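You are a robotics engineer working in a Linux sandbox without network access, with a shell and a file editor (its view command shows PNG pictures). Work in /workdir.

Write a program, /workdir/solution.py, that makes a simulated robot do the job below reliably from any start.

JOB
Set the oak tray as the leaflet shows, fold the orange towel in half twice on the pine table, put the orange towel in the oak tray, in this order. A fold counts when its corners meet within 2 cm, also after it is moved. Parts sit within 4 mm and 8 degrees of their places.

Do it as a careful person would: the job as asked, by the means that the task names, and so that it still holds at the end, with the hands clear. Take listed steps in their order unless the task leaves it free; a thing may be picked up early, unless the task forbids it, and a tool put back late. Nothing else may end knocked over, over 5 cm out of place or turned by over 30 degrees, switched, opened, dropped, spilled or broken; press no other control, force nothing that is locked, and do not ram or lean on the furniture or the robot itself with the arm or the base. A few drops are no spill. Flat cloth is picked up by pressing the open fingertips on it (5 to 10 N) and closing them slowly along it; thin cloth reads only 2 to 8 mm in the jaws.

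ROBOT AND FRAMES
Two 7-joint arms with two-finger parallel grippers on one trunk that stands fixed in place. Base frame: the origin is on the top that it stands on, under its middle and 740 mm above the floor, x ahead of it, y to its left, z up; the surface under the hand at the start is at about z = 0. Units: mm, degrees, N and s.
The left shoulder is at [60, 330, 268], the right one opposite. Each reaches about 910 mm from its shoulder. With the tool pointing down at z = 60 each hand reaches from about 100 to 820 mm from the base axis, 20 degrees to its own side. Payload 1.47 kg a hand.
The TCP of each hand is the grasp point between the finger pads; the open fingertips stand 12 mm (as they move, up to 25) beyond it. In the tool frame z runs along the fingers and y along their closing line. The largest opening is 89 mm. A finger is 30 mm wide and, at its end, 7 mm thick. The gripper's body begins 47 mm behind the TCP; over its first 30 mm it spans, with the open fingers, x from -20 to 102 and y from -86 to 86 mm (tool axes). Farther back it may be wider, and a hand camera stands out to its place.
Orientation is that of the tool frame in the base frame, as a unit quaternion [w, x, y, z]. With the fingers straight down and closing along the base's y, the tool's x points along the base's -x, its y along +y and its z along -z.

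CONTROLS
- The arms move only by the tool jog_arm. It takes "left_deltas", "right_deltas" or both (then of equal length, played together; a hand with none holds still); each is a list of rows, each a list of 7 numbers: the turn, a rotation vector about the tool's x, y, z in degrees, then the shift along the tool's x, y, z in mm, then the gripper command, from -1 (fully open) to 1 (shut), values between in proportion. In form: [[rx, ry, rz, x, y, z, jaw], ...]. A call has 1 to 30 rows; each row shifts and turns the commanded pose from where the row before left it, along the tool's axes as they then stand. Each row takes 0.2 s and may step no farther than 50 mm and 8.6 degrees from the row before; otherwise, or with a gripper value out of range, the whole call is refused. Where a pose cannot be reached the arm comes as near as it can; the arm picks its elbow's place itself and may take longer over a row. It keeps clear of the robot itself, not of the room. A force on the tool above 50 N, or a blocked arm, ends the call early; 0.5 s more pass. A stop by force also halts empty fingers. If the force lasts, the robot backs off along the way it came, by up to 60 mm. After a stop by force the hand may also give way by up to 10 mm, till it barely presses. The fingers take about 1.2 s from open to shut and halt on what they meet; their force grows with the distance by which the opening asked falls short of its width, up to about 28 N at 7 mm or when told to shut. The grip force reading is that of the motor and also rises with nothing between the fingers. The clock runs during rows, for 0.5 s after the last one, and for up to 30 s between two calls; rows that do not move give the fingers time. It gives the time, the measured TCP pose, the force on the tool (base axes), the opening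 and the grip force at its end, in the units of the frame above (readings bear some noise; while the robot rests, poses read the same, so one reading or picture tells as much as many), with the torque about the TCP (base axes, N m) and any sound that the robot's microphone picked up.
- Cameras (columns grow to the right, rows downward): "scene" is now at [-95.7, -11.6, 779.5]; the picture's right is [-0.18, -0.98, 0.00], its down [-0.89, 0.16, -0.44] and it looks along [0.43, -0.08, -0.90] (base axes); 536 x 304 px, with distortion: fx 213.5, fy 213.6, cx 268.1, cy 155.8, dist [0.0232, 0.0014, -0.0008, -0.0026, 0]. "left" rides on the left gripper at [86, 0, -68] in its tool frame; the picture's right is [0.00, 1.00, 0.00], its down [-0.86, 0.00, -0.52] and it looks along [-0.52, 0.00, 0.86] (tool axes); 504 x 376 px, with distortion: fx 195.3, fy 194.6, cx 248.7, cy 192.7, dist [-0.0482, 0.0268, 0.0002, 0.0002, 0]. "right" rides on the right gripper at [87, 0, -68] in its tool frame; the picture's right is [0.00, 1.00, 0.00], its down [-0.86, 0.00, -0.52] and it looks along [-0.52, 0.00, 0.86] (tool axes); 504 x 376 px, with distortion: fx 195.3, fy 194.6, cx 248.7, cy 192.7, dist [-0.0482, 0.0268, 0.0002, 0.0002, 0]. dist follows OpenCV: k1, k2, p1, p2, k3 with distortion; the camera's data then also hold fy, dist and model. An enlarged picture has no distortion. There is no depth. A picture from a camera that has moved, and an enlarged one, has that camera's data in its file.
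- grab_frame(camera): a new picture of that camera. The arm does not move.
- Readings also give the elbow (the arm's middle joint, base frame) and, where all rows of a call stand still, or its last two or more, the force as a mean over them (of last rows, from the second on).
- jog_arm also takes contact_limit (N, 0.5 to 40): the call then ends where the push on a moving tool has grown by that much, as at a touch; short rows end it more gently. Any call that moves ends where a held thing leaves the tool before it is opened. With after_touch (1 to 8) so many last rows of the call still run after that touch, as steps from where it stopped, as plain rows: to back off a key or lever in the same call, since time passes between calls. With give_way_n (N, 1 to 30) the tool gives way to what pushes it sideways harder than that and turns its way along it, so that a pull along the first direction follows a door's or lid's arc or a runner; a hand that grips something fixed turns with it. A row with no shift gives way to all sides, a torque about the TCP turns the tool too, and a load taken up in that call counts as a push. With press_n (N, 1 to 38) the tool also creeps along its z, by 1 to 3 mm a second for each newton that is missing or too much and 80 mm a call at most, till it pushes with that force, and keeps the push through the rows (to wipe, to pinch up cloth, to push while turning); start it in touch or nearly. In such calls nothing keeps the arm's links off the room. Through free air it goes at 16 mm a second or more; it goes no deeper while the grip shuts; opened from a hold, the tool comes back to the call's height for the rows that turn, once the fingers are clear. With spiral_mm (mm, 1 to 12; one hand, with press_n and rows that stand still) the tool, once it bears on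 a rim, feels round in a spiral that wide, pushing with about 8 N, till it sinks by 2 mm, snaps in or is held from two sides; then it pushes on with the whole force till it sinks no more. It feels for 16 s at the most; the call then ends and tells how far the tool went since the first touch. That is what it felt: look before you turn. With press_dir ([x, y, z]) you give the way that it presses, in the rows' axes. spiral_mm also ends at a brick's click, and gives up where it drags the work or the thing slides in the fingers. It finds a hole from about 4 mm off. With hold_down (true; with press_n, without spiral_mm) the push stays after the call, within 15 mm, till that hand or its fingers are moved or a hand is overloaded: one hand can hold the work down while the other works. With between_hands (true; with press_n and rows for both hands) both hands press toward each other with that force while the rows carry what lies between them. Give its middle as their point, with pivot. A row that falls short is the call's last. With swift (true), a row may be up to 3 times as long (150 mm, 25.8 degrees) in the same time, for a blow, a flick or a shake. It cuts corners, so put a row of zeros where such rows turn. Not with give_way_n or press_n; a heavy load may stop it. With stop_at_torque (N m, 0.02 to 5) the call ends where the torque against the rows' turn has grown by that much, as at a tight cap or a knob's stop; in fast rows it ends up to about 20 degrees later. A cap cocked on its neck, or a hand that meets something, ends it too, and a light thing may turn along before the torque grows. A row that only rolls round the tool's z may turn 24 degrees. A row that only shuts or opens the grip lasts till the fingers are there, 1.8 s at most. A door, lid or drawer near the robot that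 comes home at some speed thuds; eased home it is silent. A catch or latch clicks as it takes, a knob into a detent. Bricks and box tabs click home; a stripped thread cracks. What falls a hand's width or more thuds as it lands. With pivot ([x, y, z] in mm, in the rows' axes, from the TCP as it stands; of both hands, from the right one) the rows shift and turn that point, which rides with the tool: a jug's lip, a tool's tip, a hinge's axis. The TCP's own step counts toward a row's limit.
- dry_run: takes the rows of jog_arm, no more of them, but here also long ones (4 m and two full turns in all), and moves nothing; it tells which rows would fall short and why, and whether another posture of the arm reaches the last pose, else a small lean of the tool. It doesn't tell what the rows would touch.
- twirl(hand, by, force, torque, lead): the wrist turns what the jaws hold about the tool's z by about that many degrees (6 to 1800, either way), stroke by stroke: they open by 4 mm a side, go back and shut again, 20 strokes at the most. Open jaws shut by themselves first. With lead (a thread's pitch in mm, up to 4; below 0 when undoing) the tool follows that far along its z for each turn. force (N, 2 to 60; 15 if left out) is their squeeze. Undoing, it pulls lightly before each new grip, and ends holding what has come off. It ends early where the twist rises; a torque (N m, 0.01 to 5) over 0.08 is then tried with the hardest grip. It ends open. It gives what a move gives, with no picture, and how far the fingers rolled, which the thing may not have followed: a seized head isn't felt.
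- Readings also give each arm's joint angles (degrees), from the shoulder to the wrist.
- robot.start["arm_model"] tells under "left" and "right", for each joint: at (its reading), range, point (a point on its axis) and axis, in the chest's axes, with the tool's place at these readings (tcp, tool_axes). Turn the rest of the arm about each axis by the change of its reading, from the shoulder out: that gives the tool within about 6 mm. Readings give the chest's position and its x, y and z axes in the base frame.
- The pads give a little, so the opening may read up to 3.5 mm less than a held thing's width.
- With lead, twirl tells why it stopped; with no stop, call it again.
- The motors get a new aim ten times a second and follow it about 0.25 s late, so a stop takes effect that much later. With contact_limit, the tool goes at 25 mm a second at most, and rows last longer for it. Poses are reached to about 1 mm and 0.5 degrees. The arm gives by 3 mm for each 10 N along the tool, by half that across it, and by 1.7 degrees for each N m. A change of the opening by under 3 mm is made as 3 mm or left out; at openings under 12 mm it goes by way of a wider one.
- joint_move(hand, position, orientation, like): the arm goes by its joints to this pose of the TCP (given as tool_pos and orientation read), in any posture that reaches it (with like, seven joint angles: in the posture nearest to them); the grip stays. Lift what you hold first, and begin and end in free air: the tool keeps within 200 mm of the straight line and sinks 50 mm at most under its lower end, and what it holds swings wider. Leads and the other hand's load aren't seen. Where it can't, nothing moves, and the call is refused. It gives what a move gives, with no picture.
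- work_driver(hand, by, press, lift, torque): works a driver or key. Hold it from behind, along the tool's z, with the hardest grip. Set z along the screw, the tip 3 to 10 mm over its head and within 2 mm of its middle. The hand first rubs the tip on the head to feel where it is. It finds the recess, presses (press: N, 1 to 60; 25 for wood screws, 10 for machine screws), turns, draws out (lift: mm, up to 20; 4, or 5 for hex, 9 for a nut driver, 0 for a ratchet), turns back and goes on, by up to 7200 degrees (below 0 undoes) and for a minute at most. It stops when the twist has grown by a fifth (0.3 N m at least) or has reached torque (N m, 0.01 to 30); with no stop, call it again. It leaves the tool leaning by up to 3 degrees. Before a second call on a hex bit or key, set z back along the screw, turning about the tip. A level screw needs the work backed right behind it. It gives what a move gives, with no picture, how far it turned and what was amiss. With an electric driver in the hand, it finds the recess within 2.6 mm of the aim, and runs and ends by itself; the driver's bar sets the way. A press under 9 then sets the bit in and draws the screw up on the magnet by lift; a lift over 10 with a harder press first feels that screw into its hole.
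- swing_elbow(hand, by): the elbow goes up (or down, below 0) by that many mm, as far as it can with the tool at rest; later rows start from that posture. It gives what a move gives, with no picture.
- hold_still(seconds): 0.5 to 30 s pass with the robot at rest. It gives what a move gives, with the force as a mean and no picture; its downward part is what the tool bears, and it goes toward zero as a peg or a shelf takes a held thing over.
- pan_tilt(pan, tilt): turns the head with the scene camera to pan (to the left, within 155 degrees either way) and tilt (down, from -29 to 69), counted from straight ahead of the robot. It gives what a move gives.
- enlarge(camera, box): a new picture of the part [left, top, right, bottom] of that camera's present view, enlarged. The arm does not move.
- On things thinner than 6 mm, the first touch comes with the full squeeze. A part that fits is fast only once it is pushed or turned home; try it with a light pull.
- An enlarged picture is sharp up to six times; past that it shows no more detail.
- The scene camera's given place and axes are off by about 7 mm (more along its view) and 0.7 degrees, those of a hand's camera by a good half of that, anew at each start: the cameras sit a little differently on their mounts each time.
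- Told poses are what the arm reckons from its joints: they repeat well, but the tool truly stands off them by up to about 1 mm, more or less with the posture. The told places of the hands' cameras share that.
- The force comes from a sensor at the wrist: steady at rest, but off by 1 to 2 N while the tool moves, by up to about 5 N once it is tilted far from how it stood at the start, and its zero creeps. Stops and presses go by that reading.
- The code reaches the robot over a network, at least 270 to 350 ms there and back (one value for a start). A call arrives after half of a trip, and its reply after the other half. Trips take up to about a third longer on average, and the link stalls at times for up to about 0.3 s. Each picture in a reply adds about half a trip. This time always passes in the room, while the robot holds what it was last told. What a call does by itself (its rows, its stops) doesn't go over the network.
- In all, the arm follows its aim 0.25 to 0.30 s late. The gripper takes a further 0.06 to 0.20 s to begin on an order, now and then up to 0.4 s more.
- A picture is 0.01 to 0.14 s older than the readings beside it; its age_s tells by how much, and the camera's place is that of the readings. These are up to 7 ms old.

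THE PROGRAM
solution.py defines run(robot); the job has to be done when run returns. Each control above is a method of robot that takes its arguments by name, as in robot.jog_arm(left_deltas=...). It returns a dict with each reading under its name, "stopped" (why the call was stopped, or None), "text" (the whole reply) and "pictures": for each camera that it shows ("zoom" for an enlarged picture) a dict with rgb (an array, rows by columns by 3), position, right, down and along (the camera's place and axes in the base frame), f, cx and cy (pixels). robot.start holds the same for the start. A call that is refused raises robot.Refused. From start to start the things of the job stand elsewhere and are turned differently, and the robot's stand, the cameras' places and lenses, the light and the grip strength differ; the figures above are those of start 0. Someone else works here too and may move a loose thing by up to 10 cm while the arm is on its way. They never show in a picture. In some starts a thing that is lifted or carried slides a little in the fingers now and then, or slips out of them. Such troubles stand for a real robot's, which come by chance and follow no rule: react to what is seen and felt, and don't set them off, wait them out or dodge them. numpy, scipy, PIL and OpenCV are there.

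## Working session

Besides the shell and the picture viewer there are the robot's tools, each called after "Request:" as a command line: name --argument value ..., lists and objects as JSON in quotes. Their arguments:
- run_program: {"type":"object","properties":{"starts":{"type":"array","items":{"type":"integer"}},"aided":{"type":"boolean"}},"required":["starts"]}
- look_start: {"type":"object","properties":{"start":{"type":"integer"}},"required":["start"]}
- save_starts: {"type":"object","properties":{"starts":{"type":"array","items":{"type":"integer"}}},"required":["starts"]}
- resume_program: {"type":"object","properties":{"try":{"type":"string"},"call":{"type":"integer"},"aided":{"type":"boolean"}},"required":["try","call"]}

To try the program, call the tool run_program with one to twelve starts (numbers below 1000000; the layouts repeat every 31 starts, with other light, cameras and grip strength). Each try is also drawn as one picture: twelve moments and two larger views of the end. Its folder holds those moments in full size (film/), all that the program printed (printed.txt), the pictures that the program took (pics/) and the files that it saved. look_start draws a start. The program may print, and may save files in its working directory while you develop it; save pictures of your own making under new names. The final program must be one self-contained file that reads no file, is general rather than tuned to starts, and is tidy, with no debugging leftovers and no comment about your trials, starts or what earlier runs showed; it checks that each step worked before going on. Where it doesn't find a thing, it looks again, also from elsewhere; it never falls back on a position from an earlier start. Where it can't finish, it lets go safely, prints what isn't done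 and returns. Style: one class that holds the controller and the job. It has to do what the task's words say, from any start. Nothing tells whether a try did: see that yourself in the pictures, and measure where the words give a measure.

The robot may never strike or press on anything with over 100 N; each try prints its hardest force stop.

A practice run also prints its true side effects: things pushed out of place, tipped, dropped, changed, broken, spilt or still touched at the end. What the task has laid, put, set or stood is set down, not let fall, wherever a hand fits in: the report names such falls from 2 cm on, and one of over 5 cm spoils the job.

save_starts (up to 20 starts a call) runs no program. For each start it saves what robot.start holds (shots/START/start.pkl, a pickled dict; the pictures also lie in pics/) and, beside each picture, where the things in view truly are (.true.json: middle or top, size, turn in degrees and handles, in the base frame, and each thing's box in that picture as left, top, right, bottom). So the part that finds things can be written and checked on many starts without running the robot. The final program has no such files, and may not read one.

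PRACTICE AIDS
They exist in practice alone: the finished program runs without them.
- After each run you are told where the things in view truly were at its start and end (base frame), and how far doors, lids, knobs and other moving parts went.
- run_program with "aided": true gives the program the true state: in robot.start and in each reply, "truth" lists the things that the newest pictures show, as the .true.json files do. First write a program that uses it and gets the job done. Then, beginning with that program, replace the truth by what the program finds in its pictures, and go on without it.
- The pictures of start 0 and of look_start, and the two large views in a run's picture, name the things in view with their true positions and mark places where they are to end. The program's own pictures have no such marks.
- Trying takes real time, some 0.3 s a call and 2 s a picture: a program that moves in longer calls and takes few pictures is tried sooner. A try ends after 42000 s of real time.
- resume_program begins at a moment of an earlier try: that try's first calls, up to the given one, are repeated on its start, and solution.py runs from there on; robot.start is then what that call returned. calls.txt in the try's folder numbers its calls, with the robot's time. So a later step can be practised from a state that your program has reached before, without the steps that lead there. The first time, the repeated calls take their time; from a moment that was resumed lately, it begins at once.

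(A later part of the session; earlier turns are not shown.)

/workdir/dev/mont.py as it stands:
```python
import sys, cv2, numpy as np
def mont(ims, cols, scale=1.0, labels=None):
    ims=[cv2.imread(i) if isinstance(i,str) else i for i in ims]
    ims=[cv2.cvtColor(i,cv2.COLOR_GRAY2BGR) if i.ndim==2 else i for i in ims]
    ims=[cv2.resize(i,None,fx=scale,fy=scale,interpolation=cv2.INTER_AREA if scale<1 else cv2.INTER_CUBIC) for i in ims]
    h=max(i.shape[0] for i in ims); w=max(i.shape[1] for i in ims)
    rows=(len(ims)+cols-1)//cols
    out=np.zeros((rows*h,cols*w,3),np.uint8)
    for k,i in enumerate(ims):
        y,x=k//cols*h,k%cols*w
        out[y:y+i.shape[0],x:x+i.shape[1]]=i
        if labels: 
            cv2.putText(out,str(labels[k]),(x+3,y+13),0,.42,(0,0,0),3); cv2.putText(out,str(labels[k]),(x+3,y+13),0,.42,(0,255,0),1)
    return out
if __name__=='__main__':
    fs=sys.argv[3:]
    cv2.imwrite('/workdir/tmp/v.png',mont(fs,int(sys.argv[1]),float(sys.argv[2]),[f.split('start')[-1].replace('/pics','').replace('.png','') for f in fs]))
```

View /workdir/tmp/a.png

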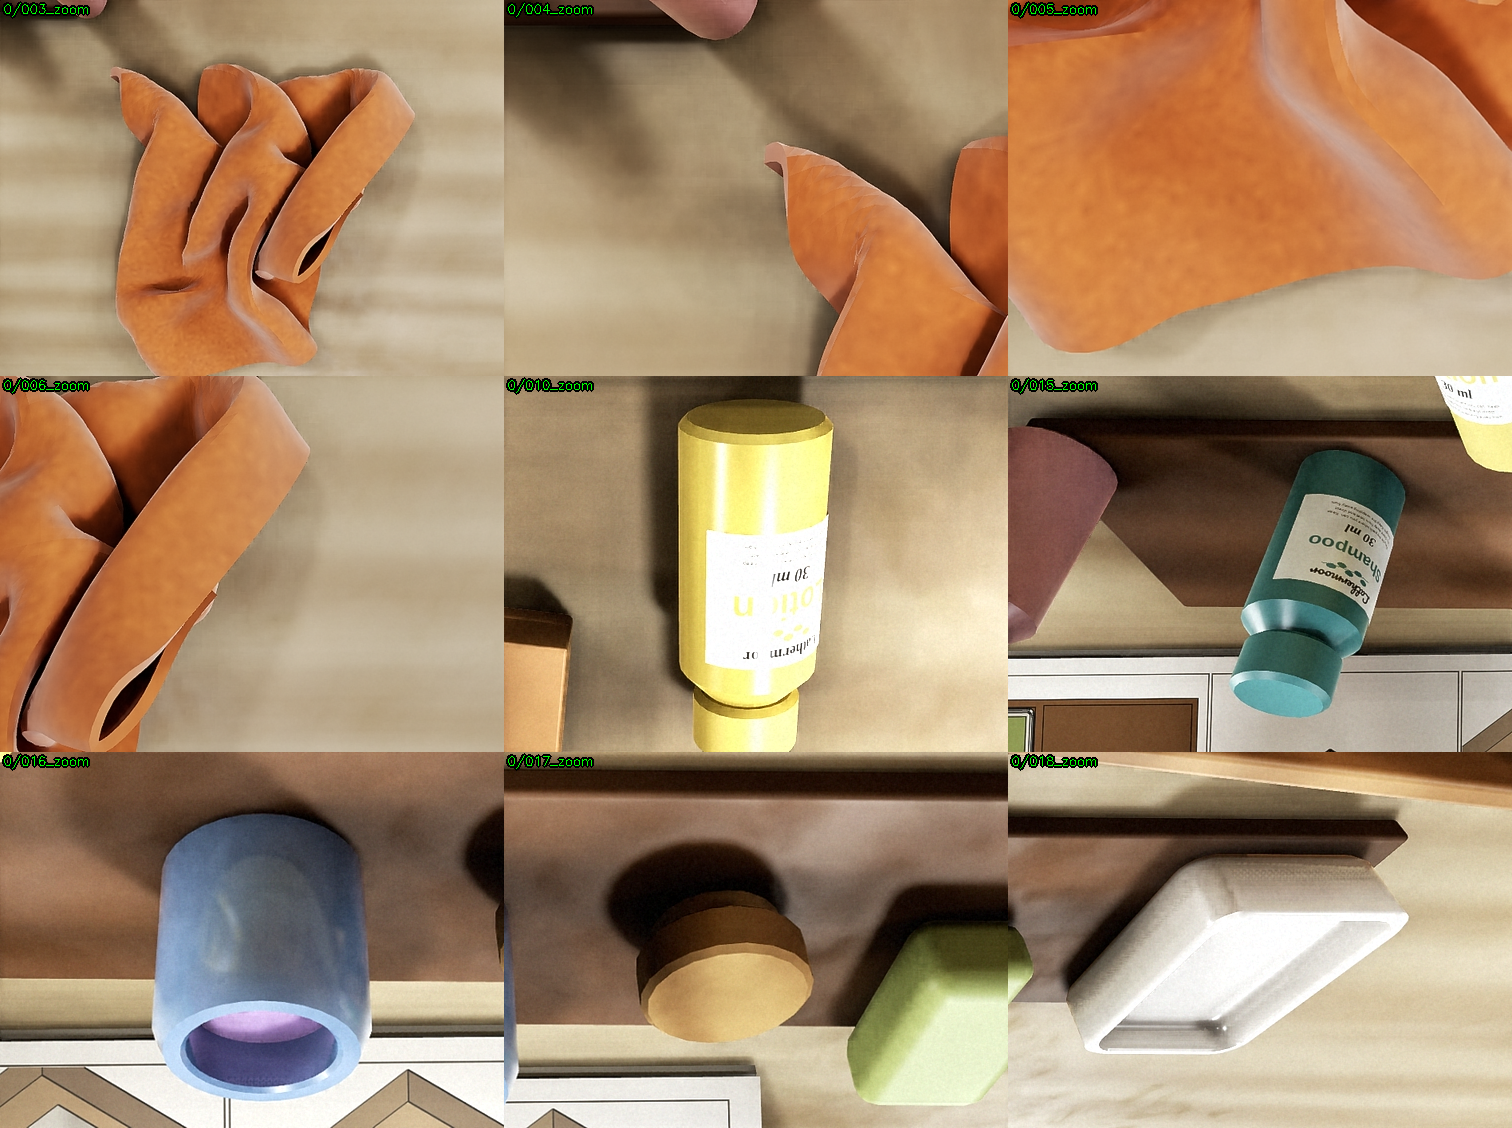

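View /workdir/tmp/v.png

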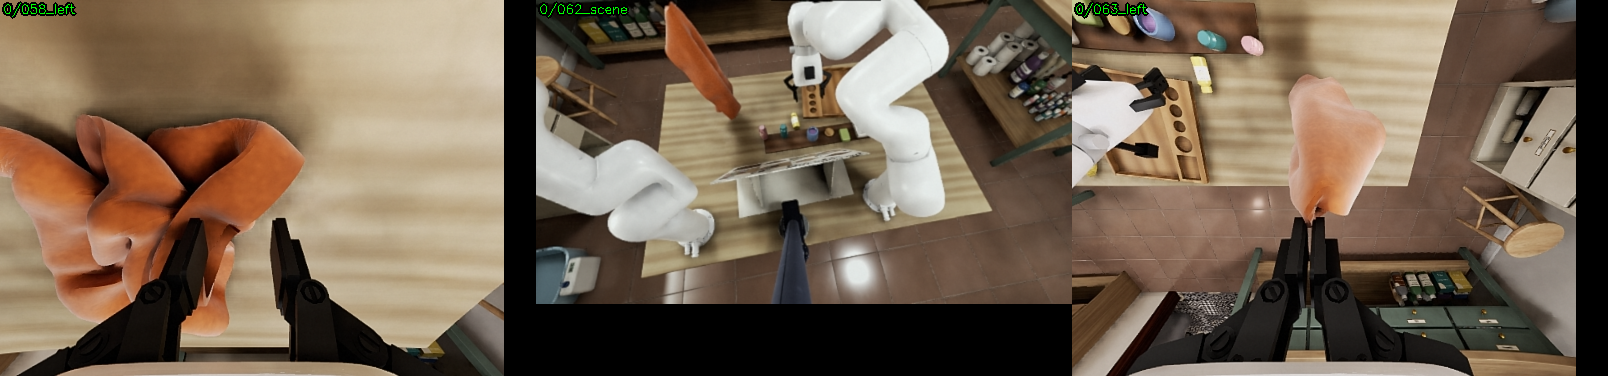

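```bash
cd /workdir
cat > dev/base.py <<'EOF'
import numpy as np, cv2, pickle, os, time, json
from scipy.spatial.transform import Rotation

SHOULDER = {"left": np.array([60.0, 330.0]), "right": np.array([60.0, -330.0])}
SIDE = {"left": -1, "right": 1}
FULL_OPEN = 88.8
UP = np.array([0.0, 0.0, 1.0])

def rot(vector): return Rotation.from_rotvec(vector, degrees=True).as_matrix()
def rotvec(matrix): return Rotation.from_matrix(matrix).as_rotvec(degrees=True)
def unit(v): return np.asarray(v, float) / max(np.linalg.norm(v), 1e-9)
def bearing(v): return float(np.degrees(np.arctan2(v[1], v[0])))
def toward(angle): return np.array([np.cos(np.radians(angle)), np.sin(np.radians(angle)), 0.0])
def wrap(angle, period=360): return (angle + period / 2) % period - period / 2
def at(p, z): return np.array([p[0], p[1], z], float)
def attitude(heading, lean=0.0, lean_to=0.0):
    return rot(np.cross(toward(lean_to), UP) * lean) @ rot(UP * heading) @ np.diag([1.0, -1.0, -1.0])
def split(axes):
    swing = unit(np.cross(-UP, axes[:, 2])) * np.degrees(np.arccos(np.clip(-axes[2, 2], -1, 1)))
    return bearing(rot(-swing) @ axes[:, 0]), swing
def tip_length(width): return float(np.interp(width, [0, 10, 20, 30, 40, 50, 70, 88.8], [24.3, 25, 25.1, 24.8, 24.1, 22.7, 18.6, 12.1]))

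def project(pic, P):
    P = np.asarray(P, float) - pic['position']
    x, y, z = P @ pic['right'], P @ pic['down'], P @ pic['along']
    x, y = x / z, y / z
    k1, k2, p1, p2, k3 = pic.get('dist', np.zeros(5))
    r2 = x * x + y * y; g = 1 + k1 * r2 + k2 * r2 * r2 + k3 * r2 ** 3
    xd = x * g + 2 * p1 * x * y + p2 * (r2 + 2 * x * x); yd = y * g + p1 * (r2 + 2 * y * y) + 2 * p2 * x * y
    return np.stack([pic['f'] * xd + pic['cx'], pic.get('fy', pic['f']) * yd + pic['cy']], -1)

class Base:
    def __init__(s, robot):
        s.robot = robot; s.last = robot.start
        s.opening = {h: robot.start[h + '_width'] if robot.start[h + '_gripper_force'] < 5 else 0 for h in SIDE}
        s.t0 = time.time()
    def call(s, name, **kw):
        r = getattr(s.robot, name)(**kw)
        if 'left_tool_pos' in r: s.last = r
        with open('log.jsonl', 'a') as f:
            f.write(json.dumps({'call': name, 'real': round(time.time() - s.t0, 1), **{k: v for k, v in r.items() if k not in ('pictures', 'text')}}, default=lambda a: a.tolist()) + '\n')
        return r
    def say(s, *a):
        with open('say.txt', 'a') as f: print(s.last['time_s'], int(time.time() - s.t0), *a, file=f)
    def truth(s, name):
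        return ([t for t in s.last.get('truth', []) if t['name'].endswith(name) and 'top' not in t] or [None])[0]
    def pose(s, h):
        return np.array(s.last[h + '_tool_pos'], float), Rotation.from_quat(s.last[h + '_orientation'], scalar_first=True).as_matrix()
    def state(s, h, pose, roll=0.0):
        heading, swing = split(pose[1])
        middle = bearing(np.asarray(pose[0])[:2] - SHOULDER[h]) - SIDE[h] * roll
        return np.r_[pose[0], middle + wrap(heading - middle), swing]
    def follow(s, paths, step=45, turn=8, **kw):
        tracks = {h: [s.state(h, s.pose(h), s.last[h + '_joint angles'][6])] for h in paths}
        for goals in zip(*paths.values()):
            ends = {h: s.state(h, g) for h, g in zip(paths, goals)}
            gaps = [ends[h] - tracks[h][-1] for h in paths]
            n = int(max(max(np.linalg.norm(g[:3]) / step, (abs(g[3]) + np.linalg.norm(g[4:])) / turn) for g in gaps)) + 1
            for h in paths: tracks[h] += list(np.linspace(tracks[h][-1], ends[h], n + 1)[1:])
        rows = {}
        for h, track in tracks.items():
            poses = [(t[:3], rot(t[4:]) @ attitude(t[3])) for t in track]
            rows[h + '_deltas'] = [np.r_[rotvec(R.T @ S), R.T @ (q - p), 1 - 2 * min(s.opening[h] / FULL_OPEN, 1)].tolist() for (p, R), (q, S) in zip(poses, poses[1:])]
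        for i in range(0, len(track) - 1, 30):
            if s.call('jog_arm', **{k: r[i:i + 30] for k, r in rows.items()}, **kw)['stopped']: break
        for h in paths: s.say('move', h, np.round(paths[h][-1][0]), s.last[h + '_tool_pos'], s.last[h + '_joint angles'], s.last[h + '_force'], s.last[h + '_width'], s.last['stopped'])
        return s.last['stopped']
    def move(s, h, p, R=None, **kw):
        return s.follow({h: [(p, s.pose(h)[1] if R is None else R)]}, **kw)
    def grip(s, widths, n=1, **kw):
        rows = {}
        for h, w in widths.items():
            rows[h + '_deltas'] = [[0] * 6 + [float(1 - 2 * min(x / FULL_OPEN, 1))] for x in np.linspace(s.opening[h], w, n + 1)[1:]]
            s.opening[h] = w
        s.call('jog_arm', **rows, **kw)
        for h in widths: s.say('grip', h, widths[h], s.last[h + '_width'], s.last[h + '_gripper_force'], s.last[h + '_tool_pos'], s.last[h + '_force'], s.last['stopped'])
    def posture(s, h, p, R):
        az = bearing(np.asarray(p)[:2] - SHOULDER[h])
        s.call('joint_move', hand=h, position=[float(x) for x in p], orientation=Rotation.from_matrix(R).as_quat(scalar_first=True).tolist(),
               like=[SIDE[h] * az, 0, 0, 95, 0, 85, SIDE[h] * wrap(az - split(R)[0])])
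        s.say('posture', h, s.last[h + '_tool_pos'], s.last[h + '_joint angles'], s.last['stopped'])
    def frame(s, h): return s.call('grab_frame', camera=h)['pictures'][h]
    def zoom(s, h, P, half, pic):
        q = project(pic, [np.array(P) + half * (a * pic['right'] + b * pic['down']) for a in (-1, 1) for b in (-1, 1)])
        H, W = pic['rgb'].shape[:2]
        q = np.clip(q, 0, [W - 1, H - 1])
        return s.call('enlarge', camera=h, box=[*map(int, q.min(0)), *map(int, q.max(0))])['pictures']['zoom']
EOF
cat > dev/e1.py <<'EOF'
def run(robot):
    s = Base(robot)
    s.follow({'left': [([480, 230, 330], attitude(-135))], 'right': [([480, -260, 330], attitude(135))]})
    s.frame('left'); s.frame('right')
    s.posture('left', [480, 250, 330], attitude(-70)); s.frame('left')
    s.posture('right', [500, -260, 330], attitude(70)); s.frame('right')
    for p, R in [([480, 50, 230], attitude(0)), ([480, 50, 230], attitude(80)), ([450, 50, 260], attitude(20, 35, 200))]:
        s.move('left', p, R); s.frame('left')
    s.move('left', [420, 480, 330], attitude(0))
    for p, R in [([450, -220, 230], attitude(0)), ([450, 20, 230], attitude(0)), ([400, 0, 300], attitude(0, 50, 180)), ([500, -100, 230], attitude(-80)), ([620, -200, 200], attitude(0)), ([560, -200, 200], attitude(100))]:
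        s.move('right', p, R); pic = s.frame('right')
        if p[2] == 300: s.zoom('right', [230, s.truth('leaflet')['centre'][1], 130], 150, pic)
    T = s.truth('oak tray'); c = np.array(T['centre']); ex = toward(T['yaw'])
    for hd in (-60, 30, 120):
        s.move('right', at(c + 90 * ex, 170) - 30 * toward(hd), attitude(hd)); pic = s.frame('right')
        for k in (-70, 70): s.zoom('right', c + 90 * ex + k * np.cross(UP, ex), 70, pic)
EOF
cat dev/base.py dev/e1.py > solution.py
```

```text
(no output)
```

Request:
run_program --starts '[2,3,26,29]' --aided true

```text
start 2: the program ran to its end; ended at 58 s after 39 calls; force stops 0; side effects: none; picture: runs/006_start2/film.png
truly, at the start (base frame, mm): oak tray middle [577.0, -214.0, 12.0], turned 90.0 degrees; teal miniature middle [405.0, -7.0, 36.0], turned -28.0 degrees; pink miniature middle [334.0, 48.0, 44.0], turned -136.0 degrees; yellow miniature middle [345.0, -65.0, 44.0], turned 90.0 degrees; stoneware crock middle [345.0, -130.0, 31.0], turned 90.0 degrees; wide cork middle [345.0, -200.0, 19.0], turned 90.0 degrees; china dish middle [312.0, -352.0, 20.0], turned -139.0 degrees; olive soap tablet middle [329.0, -261.0, 19.0], turned 117.0 degrees; orange towel middle [642.0, 143.0, 20.0], its own corners [[635.0, 215.0, 3.0], [526.0, 124.0, 15.0], [714.0, 82.0, 3.0], [720.0, 192.0, 3.0]], 31% lying open; pine table top [340.0, -110.0, 0.0], turned -90.0 degrees; oak tray top [577.0, -252.0, 6.0], turned 90.0 degrees; oak tray leaflet middle [172.0, -58.0, 133.0], turned 91.0 degrees; toiletries board middle [345.0, -150.0, 4.0], turned 90.0 degrees
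truly, at the end (base frame, mm): oak tray middle [577.0, -214.0, 12.0], turned 90.0 degrees; teal miniature middle [405.0, -7.0, 36.0], turned -28.0 degrees; pink miniature middle [334.0, 48.0, 44.0], turned -136.0 degrees; yellow miniature middle [345.0, -65.0, 44.0], turned 90.0 degrees; stoneware crock middle [345.0, -130.0, 31.0], turned 90.0 degrees; wide cork middle [345.0, -200.0, 19.0], turned 90.0 degrees; china dish middle [312.0, -352.0, 20.0], turned -139.0 degrees; olive soap tablet middle [329.0, -261.0, 19.0], turned 117.0 degrees; orange towel middle [642.0, 143.0, 20.0], its own corners [[635.0, 215.0, 3.0], [526.0, 124.0, 15.0], [714.0, 82.0, 3.0], [720.0, 192.0, 3.0]], 31% lying open; pine table top [340.0, -110.0, 0.0], turned -90.0 degrees; oak tray top [577.0, -252.0, 6.0], turned 90.0 degrees; toiletries board middle [345.0, -150.0, 4.0], turned 90.0 degrees; yellow t-shirt middle [606.0, -542.0, 31.0], its own corners (two of the hem, then the upper outer ends) [[574.0, -553.0, 9.0], [600.0, -560.0, 1.0], [664.0, -628.0, 1.0], [579.0, -442.0, 2.0]], the middle of its top edge [649.0, -525.0, 2.0], 22% lying open; oak tray leaflet middle [174.0, -59.0, 133.0], turned 91.0 degrees

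start 3: the program ran to its end; ended at 60 s after 39 calls; force stops 0; side effects: none; picture: runs/006_start3/film.png
truly, at the start (base frame, mm): oak tray middle [600.0, -250.0, 12.0], turned 178.0 degrees; teal miniature middle [421.0, -13.0, 14.0], turned 93.0 degrees; pink miniature middle [358.0, 105.0, 14.0], turned 180.0 degrees; yellow miniature middle [406.0, -213.0, 36.0], turned -175.0 degrees; stoneware crock middle [409.0, -133.0, 23.0], turned -157.0 degrees; wide cork middle [332.0, -201.0, 19.0], turned 90.0 degrees; china dish middle [297.0, -367.0, 20.0], turned 155.0 degrees; olive soap tablet middle [314.0, -276.0, 19.0], turned 174.0 degrees; orange towel middle [543.0, 156.0, 21.0], its own corners [[518.0, 219.0, 3.0], [449.0, 92.0, 15.0], [634.0, 127.0, 3.0], [510.0, 214.0, 58.0]], 30% lying open; pine table top [340.0, -110.0, 0.0], turned -90.0 degrees; oak tray top [638.0, -251.0, 6.0], turned 178.0 degrees; toiletries board middle [332.0, -151.0, 4.0], turned 90.0 degrees; oak tray leaflet middle [172.0, -55.0, 133.0], turned 90.0 degrees; yellow t-shirt middle [606.0, -541.0, 31.0], its own corners (two of the hem, then the upper outer ends) [[574.0, -553.0, 9.0], [600.0, -560.0, 1.0], [664.0, -628.0, 1.0], [579.0, -442.0, 2.0]], the middle of its top edge [650.0, -525.0, 2.0], 22% lying open
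truly, at the end (base frame, mm): oak tray middle [600.0, -250.0, 12.0], turned 178.0 degrees; teal miniature middle [421.0, -13.0, 14.0], turned 93.0 degrees; pink miniature middle [358.0, 105.0, 14.0], turned 180.0 degrees; yellow miniature middle [406.0, -213.0, 36.0], turned -175.0 degrees; stoneware crock middle [409.0, -133.0, 23.0], turned -157.0 degrees; wide cork middle [332.0, -201.0, 19.0], turned 90.0 degrees; china dish middle [297.0, -367.0, 20.0], turned 155.0 degrees; olive soap tablet middle [314.0, -276.0, 19.0], turned 174.0 degrees; orange towel middle [543.0, 156.0, 21.0], its own corners [[518.0, 219.0, 3.0], [449.0, 92.0, 15.0], [634.0, 127.0, 3.0], [510.0, 214.0, 58.0]], 30% lying open; pine table top [340.0, -110.0, 0.0], turned -90.0 degrees; oak tray top [638.0, -251.0, 6.0], turned 178.0 degrees; toiletries board middle [332.0, -151.0, 4.0], turned 90.0 degrees; yellow t-shirt middle [606.0, -541.0, 31.0], its own corners (two of the hem, then the upper outer ends) [[574.0, -553.0, 9.0], [600.0, -560.0, 1.0], [664.0, -628.0, 1.0], [579.0, -442.0, 2.0]], the middle of its top edge [650.0, -525.0, 2.0], 22% lying open; oak tray leaflet middle [175.0, -55.0, 133.0], turned 91.0 degrees

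start 26: the program ran to its end; ended at 59 s after 39 calls; force stops 0; side effects: none; picture: runs/006_start26/film.png
truly, at the start (base frame, mm): oak tray middle [572.0, -280.0, 12.0], turned 94.0 degrees; teal miniature middle [345.0, -9.0, 44.0], turned 90.0 degrees; pink miniature middle [334.0, 67.0, 44.0], turned -172.0 degrees; yellow miniature middle [408.0, 4.0, 36.0], turned -87.0 degrees; stoneware crock middle [328.0, -136.0, 31.0], turned -160.0 degrees; wide cork middle [397.0, -72.0, 15.0], turned 176.0 degrees; china dish middle [357.0, -378.0, 19.0], turned 119.0 degrees; olive soap tablet middle [345.0, -264.0, 19.0], turned 90.0 degrees; orange towel middle [610.0, 153.0, 20.0], its own corners [[618.0, 221.0, 3.0], [491.0, 137.0, 12.0], [665.0, 87.0, 3.0], [683.0, 190.0, 4.0]], 31% lying open; pine table top [340.0, -110.0, 0.0], turned -90.0 degrees; oak tray top [575.0, -318.0, 6.0], turned 94.0 degrees; toiletries board middle [345.0, -150.0, 4.0], turned 90.0 degrees; oak tray leaflet middle [175.0, -27.0, 133.0], turned 91.0 degrees
truly, at the end (base frame, mm): oak tray middle [572.0, -280.0, 12.0], turned 94.0 degrees; teal miniature middle [345.0, -9.0, 44.0], turned 90.0 degrees; pink miniature middle [334.0, 67.0, 44.0], turned -172.0 degrees; yellow miniature middle [408.0, 4.0, 36.0], turned -87.0 degrees; stoneware crock middle [328.0, -136.0, 31.0], turned -160.0 degrees; wide cork middle [397.0, -72.0, 15.0], turned 176.0 degrees; china dish middle [357.0, -378.0, 19.0], turned 119.0 degrees; olive soap tablet middle [345.0, -264.0, 19.0], turned 90.0 degrees; orange towel middle [610.0, 153.0, 20.0], its own corners [[618.0, 221.0, 3.0], [491.0, 137.0, 12.0], [665.0, 87.0, 3.0], [683.0, 190.0, 4.0]],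 31% lying open; pine table top [340.0, -110.0, 0.0], turned -90.0 degrees; oak tray top [575.0, -318.0, 6.0], turned 94.0 degrees; toiletries board middle [345.0, -150.0, 4.0], turned 90.0 degrees; yellow t-shirt middle [606.0, -542.0, 31.0], its own corners (two of the hem, then the upper outer ends) [[574.0, -553.0, 9.0], [600.0, -560.0, 1.0], [664.0, -628.0, 1.0], [579.0, -442.0, 2.0]], the middle of its top edge [649.0, -525.0, 2.0], 22% lying open

start 29: the program ran to its end; ended at 64 s after 39 calls; force stops 0; side effects: none; picture: runs/006_start29/film.png
truly, at the start (base frame, mm): oak tray middle [552.0, -166.0, 12.0], turned -2.0 degrees; teal miniature middle [412.0, 88.0, 36.0], turned 23.0 degrees; pink miniature middle [376.0, 142.0, 44.0], turned -88.0 degrees; yellow miniature middle [421.0, 14.0, 36.0], turned -95.0 degrees; stoneware crock middle [354.0, 2.0, 31.0], turned -165.0 degrees; wide cork middle [363.0, -106.0, 19.0], turned -21.0 degrees; china dish middle [342.0, -267.0, 20.0], turned -51.0 degrees; olive soap tablet middle [289.0, -165.0, 15.0], turned 0.0 degrees; orange towel middle [655.0, 301.0, 16.0], its own corners [[621.0, 361.0, 3.0], [557.0, 232.0, 15.0], [748.0, 266.0, -12.0], [697.0, 391.0, 3.0]], 33% lying open; pine table top [340.0, -10.0, 0.0], turned -90.0 degrees; oak tray top [514.0, -164.0, 6.0], turned -2.0 degrees; toiletries board middle [345.0, -50.0, 4.0], turned 90.0 degrees; oak tray leaflet middle [170.0, 20.0, 133.0], turned 90.0 degrees; yellow t-shirt middle [606.0, -441.0, 31.0], its own corners (two of the hem, then the upper outer ends) [[574.0, -453.0, 9.0], [600.0, -460.0, 1.0], [664.0, -528.0, 1.0], [579.0, -342.0, 2.0]], the middle of its top edge [650.0, -425.0, 2.0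], 22% lying open
truly, at the end (base frame, mm): oak tray middle [552.0, -166.0, 12.0], turned -2.0 degrees; teal miniature middle [412.0, 88.0, 36.0], turned 23.0 degrees; pink miniature middle [376.0, 142.0, 44.0], turned -88.0 degrees; yellow miniature middle [421.0, 14.0, 36.0], turned -95.0 degrees; stoneware crock middle [354.0, 2.0, 31.0], turned -165.0 degrees; wide cork middle [363.0, -106.0, 19.0], turned -21.0 degrees; china dish middle [342.0, -267.0, 20.0], turned -51.0 degrees; olive soap tablet middle [289.0, -165.0, 15.0], turned 0.0 degrees; orange towel middle [655.0, 301.0, 16.0], its own corners [[621.0, 361.0, 3.0], [557.0, 232.0, 15.0], [748.0, 266.0, -12.0], [697.0, 391.0, 3.0]], 33% lying open; pine table top [340.0, -10.0, 0.0], turned -90.0 degrees; oak tray top [514.0, -164.0, 6.0], turned -2.0 degrees; yellow t-shirt middle [606.0, -441.0, 31.0], its own corners (two of the hem, then the upper outer ends) [[574.0, -453.0, 9.0], [600.0, -460.0, 1.0], [664.0, -528.0, 1.0], [579.0, -342.0, 2.0]], the middle of its top edge [650.0, -425.0, 2.0], 22% lying open; toiletries board middle [345.0, -50.0, 4.0], turned 90.0 degrees
```

```bash
cd /workdir; python3 -c "
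import json
for l in list(open('runs/006_start2/log.jsonl'))[:28]:
    r=json.loads(l)
    if r['call'] in('jog_arm','joint_move'): print(r['call'],r['time_s'],r['real'],r['left_joint angles'],r['right_tool_pos'],r['right_joint angles'],r['right_elbow'],[t['centre'] for t in r['truth'] if 'leafl' in t['name']])
"; python3 dev/mont.py 4 0.8 $(ls runs/006_start26/pics/*.png | tail -n +4 | head -20)
```

```text
jog_arm 2.2 1.7 [37.9, -10.2, -22.2, 110.3, -3.9, 79.0, -118.3] [480.3, -260.3, 330.3] [48.3, -13.1, -34.4, 111.4, -7.5, 79.3, -119.1] [66.1, -367.9, 562.9] [[172.0, -58.0, 133.0]]
joint_move 5.2 5.4 [13.4, -10.1, -2.3, 111.0, -0.5, 79.0, -58.8] [480.0, -260.0, 330.3] [48.3, -13.2, -34.4, 111.4, -7.5, 79.3, -119.1] [66.1, -367.9, 562.9] [[172.0, -58.0, 133.0]]
joint_move 7.8 8.3 [13.5, -10.1, -2.4, 111.0, -0.6, 79.0, -59.0] [499.6, -260.2, 329.4] [10.6, -6.6, -1.4, 107.5, -0.3, 79.1, -60.7] [78.0, -328.2, 565.0] []
jog_arm 10.8 11.1 [22.3, 7.0, 12.0, 108.4, -1.8, 64.9, 35.3] [499.5, -260.3, 329.5] [10.6, -6.7, -1.5, 107.6, -0.3, 79.1, -60.8] [78.0, -328.2, 565.0] [[172.0, -58.0, 133.0]]
jog_arm 14.1 14.4 [25.9, 6.6, 8.1, 108.8, -0.7, 64.5, 114.3] [499.5, -260.2, 329.5] [10.6, -6.7, -1.5, 107.6, -0.3, 79.1, -60.8] [78.0, -328.2, 565.0] [[172.0, -58.0, 133.0]]
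jog_arm 17.8 17.5 [13.3, 21.2, 12.7, 86.7, 19.9, 97.6, 44.0] [499.5, -260.3, 329.5] [10.6, -6.7, -1.5, 107.6, -0.3, 79.1, -60.8] [78.0, -328.2, 565.0] [[172.0, -58.0, 133.0]]
jog_arm 21.8 21.6 [-8.3, -17.5, -11.9, 117.7, -3.7, 79.7, -19.0] [499.6, -260.3, 329.5] [10.6, -6.7, -1.5, 107.6, -0.3, 79.1, -60.8] [78.0, -328.2, 565.0] []
jog_arm 24.5 23.6 [-8.3, -17.5, -11.9, 117.7, -3.7, 79.7, -19.0] [450.0, -219.4, 230.9] [8.2, -12.1, 7.2, 129.2, 1.8, 63.0, 14.4] [48.0, -324.9, 565.0] [[172.0, -58.0, 133.0]]
jog_arm 27.0 26.2 [-8.3, -17.5, -11.9, 117.7, -3.7, 79.7, -19.0] [450.0, 20.5, 230.1] [21.7, 10.9, 21.9, 104.0, -4.5, 65.7, 45.1] [148.8, -273.0, 546.0] [[172.0, -58.0, 133.0]]
jog_arm 29.7 28.6 [-8.3, -17.5, -11.9, 117.7, -3.7, 79.7, -19.0] [400.4, -0.7, 300.8] [16.2, 37.6, 23.4, 62.3, 18.5, 121.3, 44.5] [262.0, -249.0, 471.1] [[172.0, -58.0, 133.0]]
jog_arm 34.8 33.9 [-8.3, -17.5, -11.9, 117.6, -3.7, 79.8, -19.0] [499.9, -99.8, 229.7] [20.6, 5.3, 7.3, 110.3, -0.8, 64.7, 108.1] [132.2, -296.0, 555.1] [[172.0, -58.0, 133.0]]
jog_arm 38.2 37.1 [-8.3, -17.5, -11.9, 117.7, -3.7, 79.7, -19.0] [620.4, -200.4, 198.9] [6.1, 21.6, 8.3, 93.7, -3.4, 64.8, 15.2] [215.0, -306.0, 521.0] []
jog_arm 42.1 41.2 [-8.3, -17.5, -11.9, 117.6, -3.7, 79.7, -19.0] [559.7, -200.1, 200.0] [-4.4, 10.8, 20.2, 109.0, -4.0, 60.8, -82.7] [165.0, -320.0, 547.1] [[174.0, -59.0, 133.0]]
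jog_arm 47.5 45.9 [-8.3, -17.5, -11.9, 117.7, -3.7, 79.7, -19.0] [562.5, -97.6, 170.8] [19.7, 19.0, 5.8, 102.1, -2.4, 59.1, 87.0] [195.0, -276.0, 528.0] [[174.0, -59.0, 133.0]]
```

View /workdir/tmp/v.png

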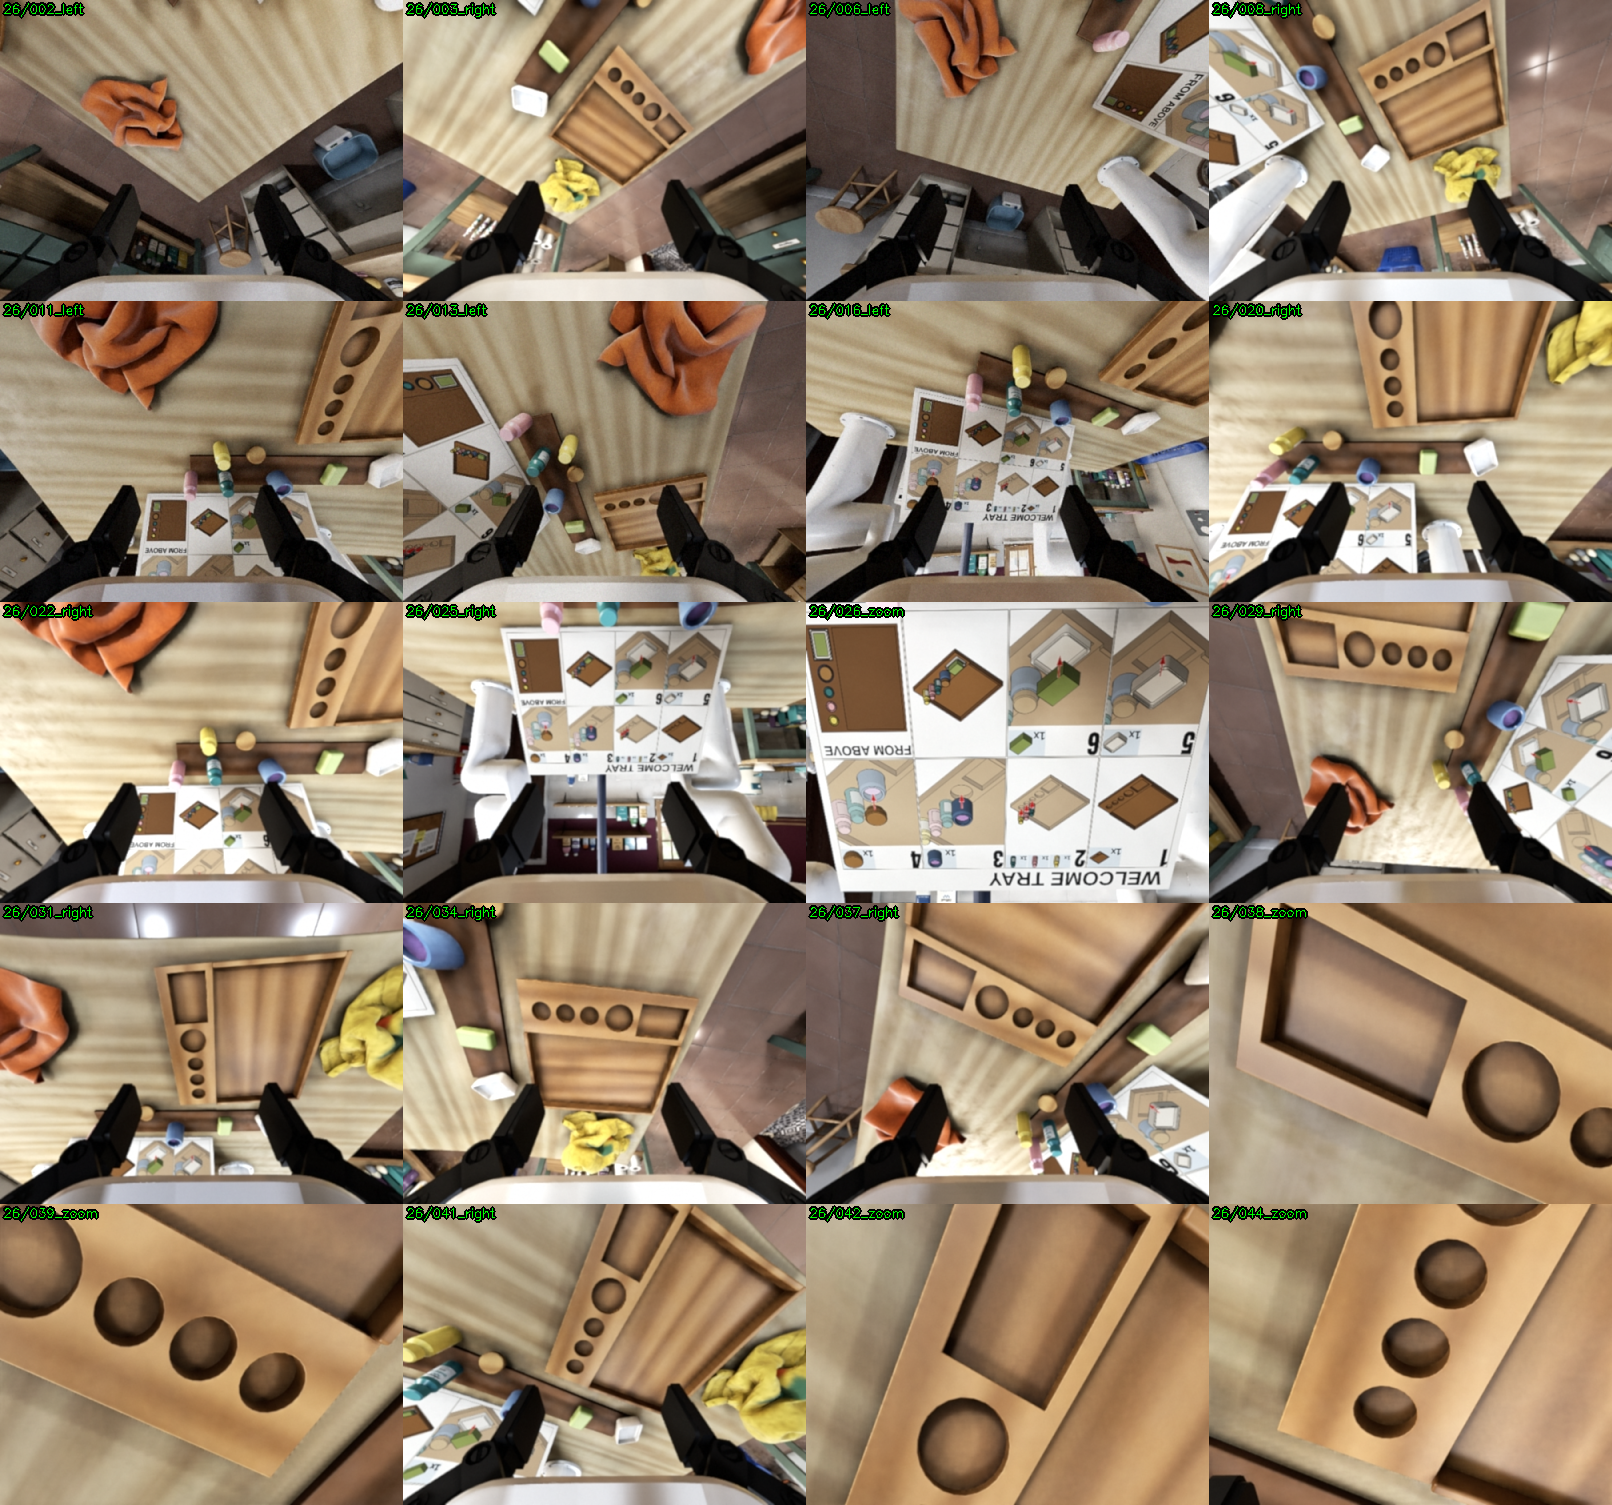

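```bash
cd /workdir; cat > dev/data.py <<'EOF'
import sys, glob, json, os
sys.path.insert(0,'/workdir/dev')
import numpy as np, cv2
from mont import mont
def load(f):
    d=json.load(open(f[:-4]+'.json'))
    d={k:(np.array(v,float) if isinstance(v,list) else v) for k,v in d.items()}
    d['rgb']=np.ascontiguousarray(cv2.imread(f)[:,:,::-1]); d['file']=f
    return d
def pics(run,cam='*'): return [load(f) for f in sorted(glob.glob(f'{run}/pics/*_{cam}.png'))]
def log(run): return [json.loads(l) for l in open(run+'/log.jsonl')]
def start_truth(n):
    T={}
    for c in ('scene','left','right'):
        for t in json.load(open(f'/workdir/shots/{n%31}/pics/000_{c}.true.json'))['things']:
            T[t['name']+('T' if 'top' in t else '')]=t
    return T
EOF
cat > tmp/cal.py <<'EOF'
import sys; sys.path.insert(0,'dev')
from data import *
from base import *
from scipy.optimize import least_squares
import itertools
def local(pic,px):
    K=np.array([[pic['f'],0,pic['cx']],[0,pic.get('fy',pic['f']),pic['cy']],[0,0,1]])
    u=cv2.undistortPoints(np.float64(px).reshape(-1,1,2),K,pic.get('dist',np.zeros(5)))[:,0]
    u=np.c_[u,np.ones(len(u))]; return u/np.linalg.norm(u,axis=1)[:,None]
def axes(p): return np.c_[p['right'],p['down'],p['along']]
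def calib(P):
    sift=cv2.SIFT_create(1500,contrastThreshold=0.015,enable_precise_upscale=True)
    F=[]
    for p in P:
        g=cv2.cvtColor(p['rgb'],cv2.COLOR_RGB2GRAY); m=np.full(g.shape,255,np.uint8); m[325:]=0; m[225:,:175]=0; m[225:,310:]=0
        k,d=sift.detectAndCompute(g,m); F.append((local(p,[x.pt for x in k]),d))
    M=[]
    for i,j in itertools.combinations(range(len(P)),2):
        if np.linalg.norm(P[i]['position']-P[j]['position'])<40: continue
        ms=[a for a,b in cv2.BFMatcher().knnMatch(F[i][1],F[j][1],k=2) if a.distance<.8*b.distance]
        if ms: M.append((P[i],P[j],F[i][0][[m.queryIdx for m in ms]],F[j][0][[m.trainIdx for m in ms]]))
    def res(x):
        out=[]
        for p,q,a,b in M:
            a=a@(axes(p)@rot(x[3:])).T; b=b@(axes(q)@rot(x[3:])).T
            t=unit(p['position']+axes(p)@x[:3]-q['position']-axes(q)@x[:3])
            ta,tb=np.cross(t,a),np.cross(t,b)
            out.append((ta*b).sum(1)/np.sqrt((ta**2).sum(1)+(tb**2).sum(1))*195)
        return np.concatenate(out)
    x=np.zeros(6)
    for gate,sc in ((10,2),(3,.5),(1.2,.3)):
        ok=abs(res(x))<gate
        r=least_squares(lambda x:np.r_[res(x)[ok],x[:3]/4*.3,x[3:]/.4*.3],x,loss='cauchy',f_scale=sc); x=r.x
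    sd=np.sqrt(np.diag(np.linalg.inv(r.jac.T@r.jac)))*.3
    return x,ok.sum(),np.median(abs(res(x)[ok])),sd
def fix(p,x):
    p=dict(p); A=axes(p); p['position']=p['position']+A@x[:3]; A=A@rot(x[3:]); p['right'],p['down'],p['along']=A.T; return p
if __name__=='__main__':
    np.set_printoptions(precision=2,suppress=True)
    for n in (2,3,26,29):
        for c in ('left','right'):
            P=pics(f'runs/006_start{n}',c)
            print(n,c,*calib(P))
            if c=='right': print('   ',*calib(P[:6])); print('   ',*calib(P[5:]))
EOF
python3 tmp/cal.py; python3 dev/mont.py 1 3 runs/006_start2/pics/025_right.png
```

```text
2 left [ 0.35  5.18 -5.38  0.2   0.38  0.35] 293 0.28759375231946555 [0.29 0.54 0.34 0.07 0.05 0.05]
2 right [ 2.64 -3.59  3.09 -0.19  0.06 -0.46] 1146 0.31791078546604734 [0.14 0.27 0.18 0.04 0.03 0.02]
    [ 3.59 -2.18  3.13 -0.04 -0.09 -0.43] 340 0.3101969036712138 [0.18 0.24 0.2  0.03 0.04 0.05]
    [ 2.8  -2.59  2.2  -0.16  0.02 -0.47] 355 0.33152756613755685 [0.31 0.56 0.52 0.08 0.07 0.06]
3 left [-4.1   1.74  7.47  0.16  0.   -0.02] 320 0.34021992525936934 [0.18 0.23 0.33 0.03 0.04 0.05]
3 right [-2.01 -3.07  4.   -0.39  0.46 -0.14] 1445 0.27113476594133357 [0.12 0.19 0.15 0.02 0.02 0.02]
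    [-1.82 -3.37  3.95 -0.45  0.4  -0.09] 374 0.20350732170848213 [0.36 0.3  0.2  0.04 0.05 0.05]
    [-1.12 -1.84  4.   -0.14  0.37 -0.41] 355 0.27562605431670834 [0.17 0.29 0.31 0.04 0.03 0.05]
26 left [ 0.13 -1.57 -4.22 -0.37  0.21  0.04] 345 0.30745953764106126 [0.25 0.37 0.27 0.05 0.05 0.05]
26 right [-1.55  4.39  0.76 -0.05  0.17  0.38] 1515 0.2858600999684226 [0.15 0.09 0.14 0.01 0.03 0.02]
    [-0.89  4.57  0.9  -0.04  0.1   0.33] 480 0.22328778662250176 [0.37 0.58 0.17 0.07 0.05 0.04]
    [-2.11  3.76  0.56 -0.19  0.27  0.45] 413 0.3201946516941788 [0.19 0.29 0.4  0.05 0.05 0.06]
29 left [ 3.71  0.61  2.09  0.28  0.04 -0.24] 317 0.26832413600697075 [0.21 0.34 0.23 0.04 0.04 0.06]
29 right [ 0.07  1.22 10.13 -0.13 -0.03  0.34] 1039 0.29136302241270573 [0.13 0.23 0.19 0.03 0.03 0.03]
    [ 2.75  0.04  9.17 -0.5  -0.46  0.51] 293 0.22721829817596312 [0.24 0.53 0.39 0.08 0.05 0.08]
    [ 0.1   1.86  9.89 -0.06 -0.08  0.35] 363 0.30954886694737554 [0.2  0.29 0.4  0.04 0.06 0.06]
```

View /workdir/tmp/v.png

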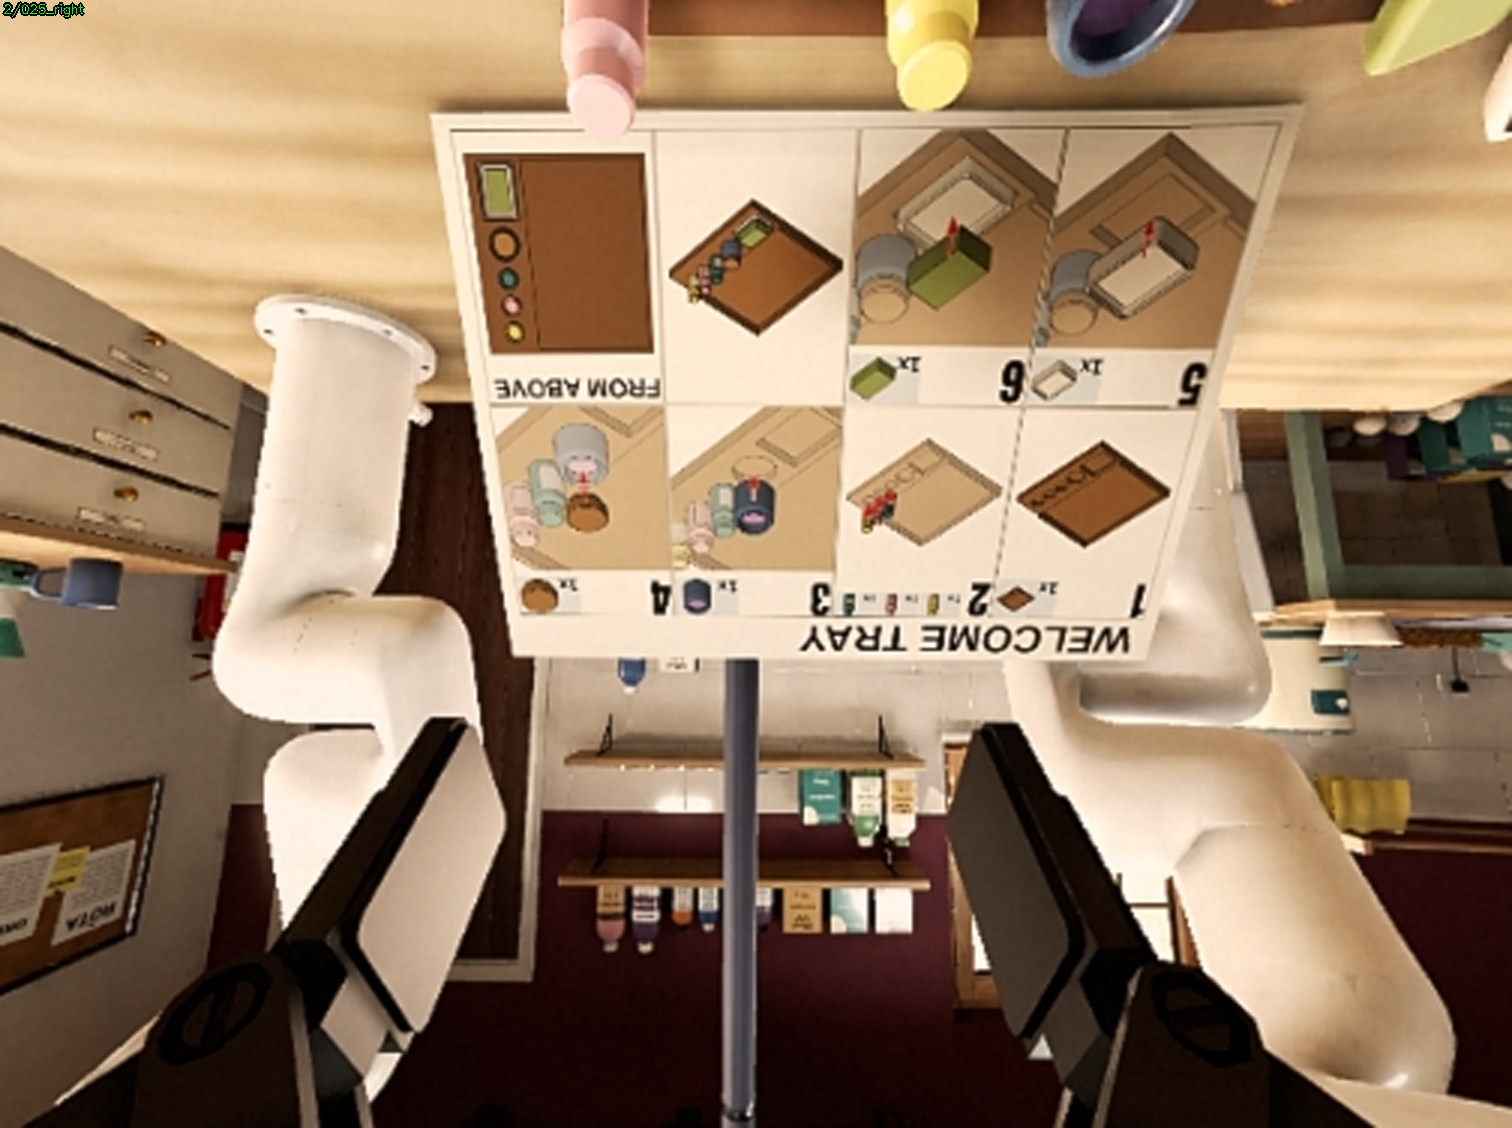

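```bash
cd /workdir; cat > tmp/m.py <<'EOF'
import sys; sys.path.insert(0,'tmp')
from cal import *
np.set_printoptions(precision=1,suppress=True)
X={n:calib(pics(f'runs/006_start{n}','right'))[0] for n in (2,3,26,29)}
pickle.dump(X,open('tmp/X.pkl','wb'))
p=fix(load('runs/006_start2/pics/025_right.png'),X[2])
r=local(p,(np.array([(432,115), (1303,103), (1146,659), (513,657),(466,620),(420,597),(385,725),(214,665),(1005,665)])-1)/3)@axes(p).T
print([p['position']+v*(3-p['position'][2])/v[2] for v in r[:2]])
for x in (110,120,130): print([p['position']+v*(x-p['position'][0])/v[0] for v in r[2:4]])
print([p['position']+v*(70-p['position'][0])/v[0] for v in r[4:]])
def ortho(p,c,ex,z,u,v,s):
    U,V=np.meshgrid(np.arange(*u,s),np.arange(*v,s)); ey=np.cross(UP,ex)
    q=project(p,at(c,z)+V[...,None]*ex+U[...,None]*ey).astype(np.float32)
    return cv2.remap(p['rgb'].astype(np.float32),q[...,0],q[...,1],cv2.INTER_LINEAR,borderValue=(np.nan,)*3)
outs=[]
for n,z,cam,v in ((3,24,'zoom',(40,145)),(26,24,'zoom',(40,145)),(3,12,'zoom',(40,145))):
    T=start_truth(n)['oak tray']
    o=np.nan_to_num(np.nanmean([ortho(fix(p,X[n]),T['centre'],toward(T['yaw']),z,(-150,150),v,.25) for p in pics(f'runs/006_start{n}',cam)[1:]],0))
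    o=np.ascontiguousarray(o.astype(np.uint8)[:,:,::-1])
    for k in range(-150,150,10):
        for j in range(v[0],v[1],10): cv2.circle(o,((k+150)*4,(j-v[0])*4),1,(255,255,0) if k%50 and j%50 else (255,0,0),-1)
    outs.append(o)
cv2.imwrite('tmp/v.png',mont(outs,1))
EOF
python3 tmp/m.py 2>&1 | grep -v Warn
```

```text
  o=np.nan_to_num(np.nanmean([ortho(fix(p,X[n]),T['centre'],toward(T['yaw']),z,(-150,150),v,.25) for p in pics(f'runs/006_start{n}',cam)[1:]],0))
[array([260.9, 153.9,   3. ]), array([ 267.4, -267.8,    3. ])]
[array([ 110. , -276.8,  264.8]), array([110. , 153.4, 266.9])]
[array([ 120., -270.,  265.]), array([120. , 149.4, 267. ])]
[array([ 130. , -263.1,  265.2]), array([130. , 145.4, 267.2])]
[array([ 70. , 207.1, 239. ]), array([ 70. , 244.1, 221.8]), array([ 70. , 261.7, 317.4]), array([ 70. , 396.5, 275. ]), array([  70. , -196.7,  268.9])]
```

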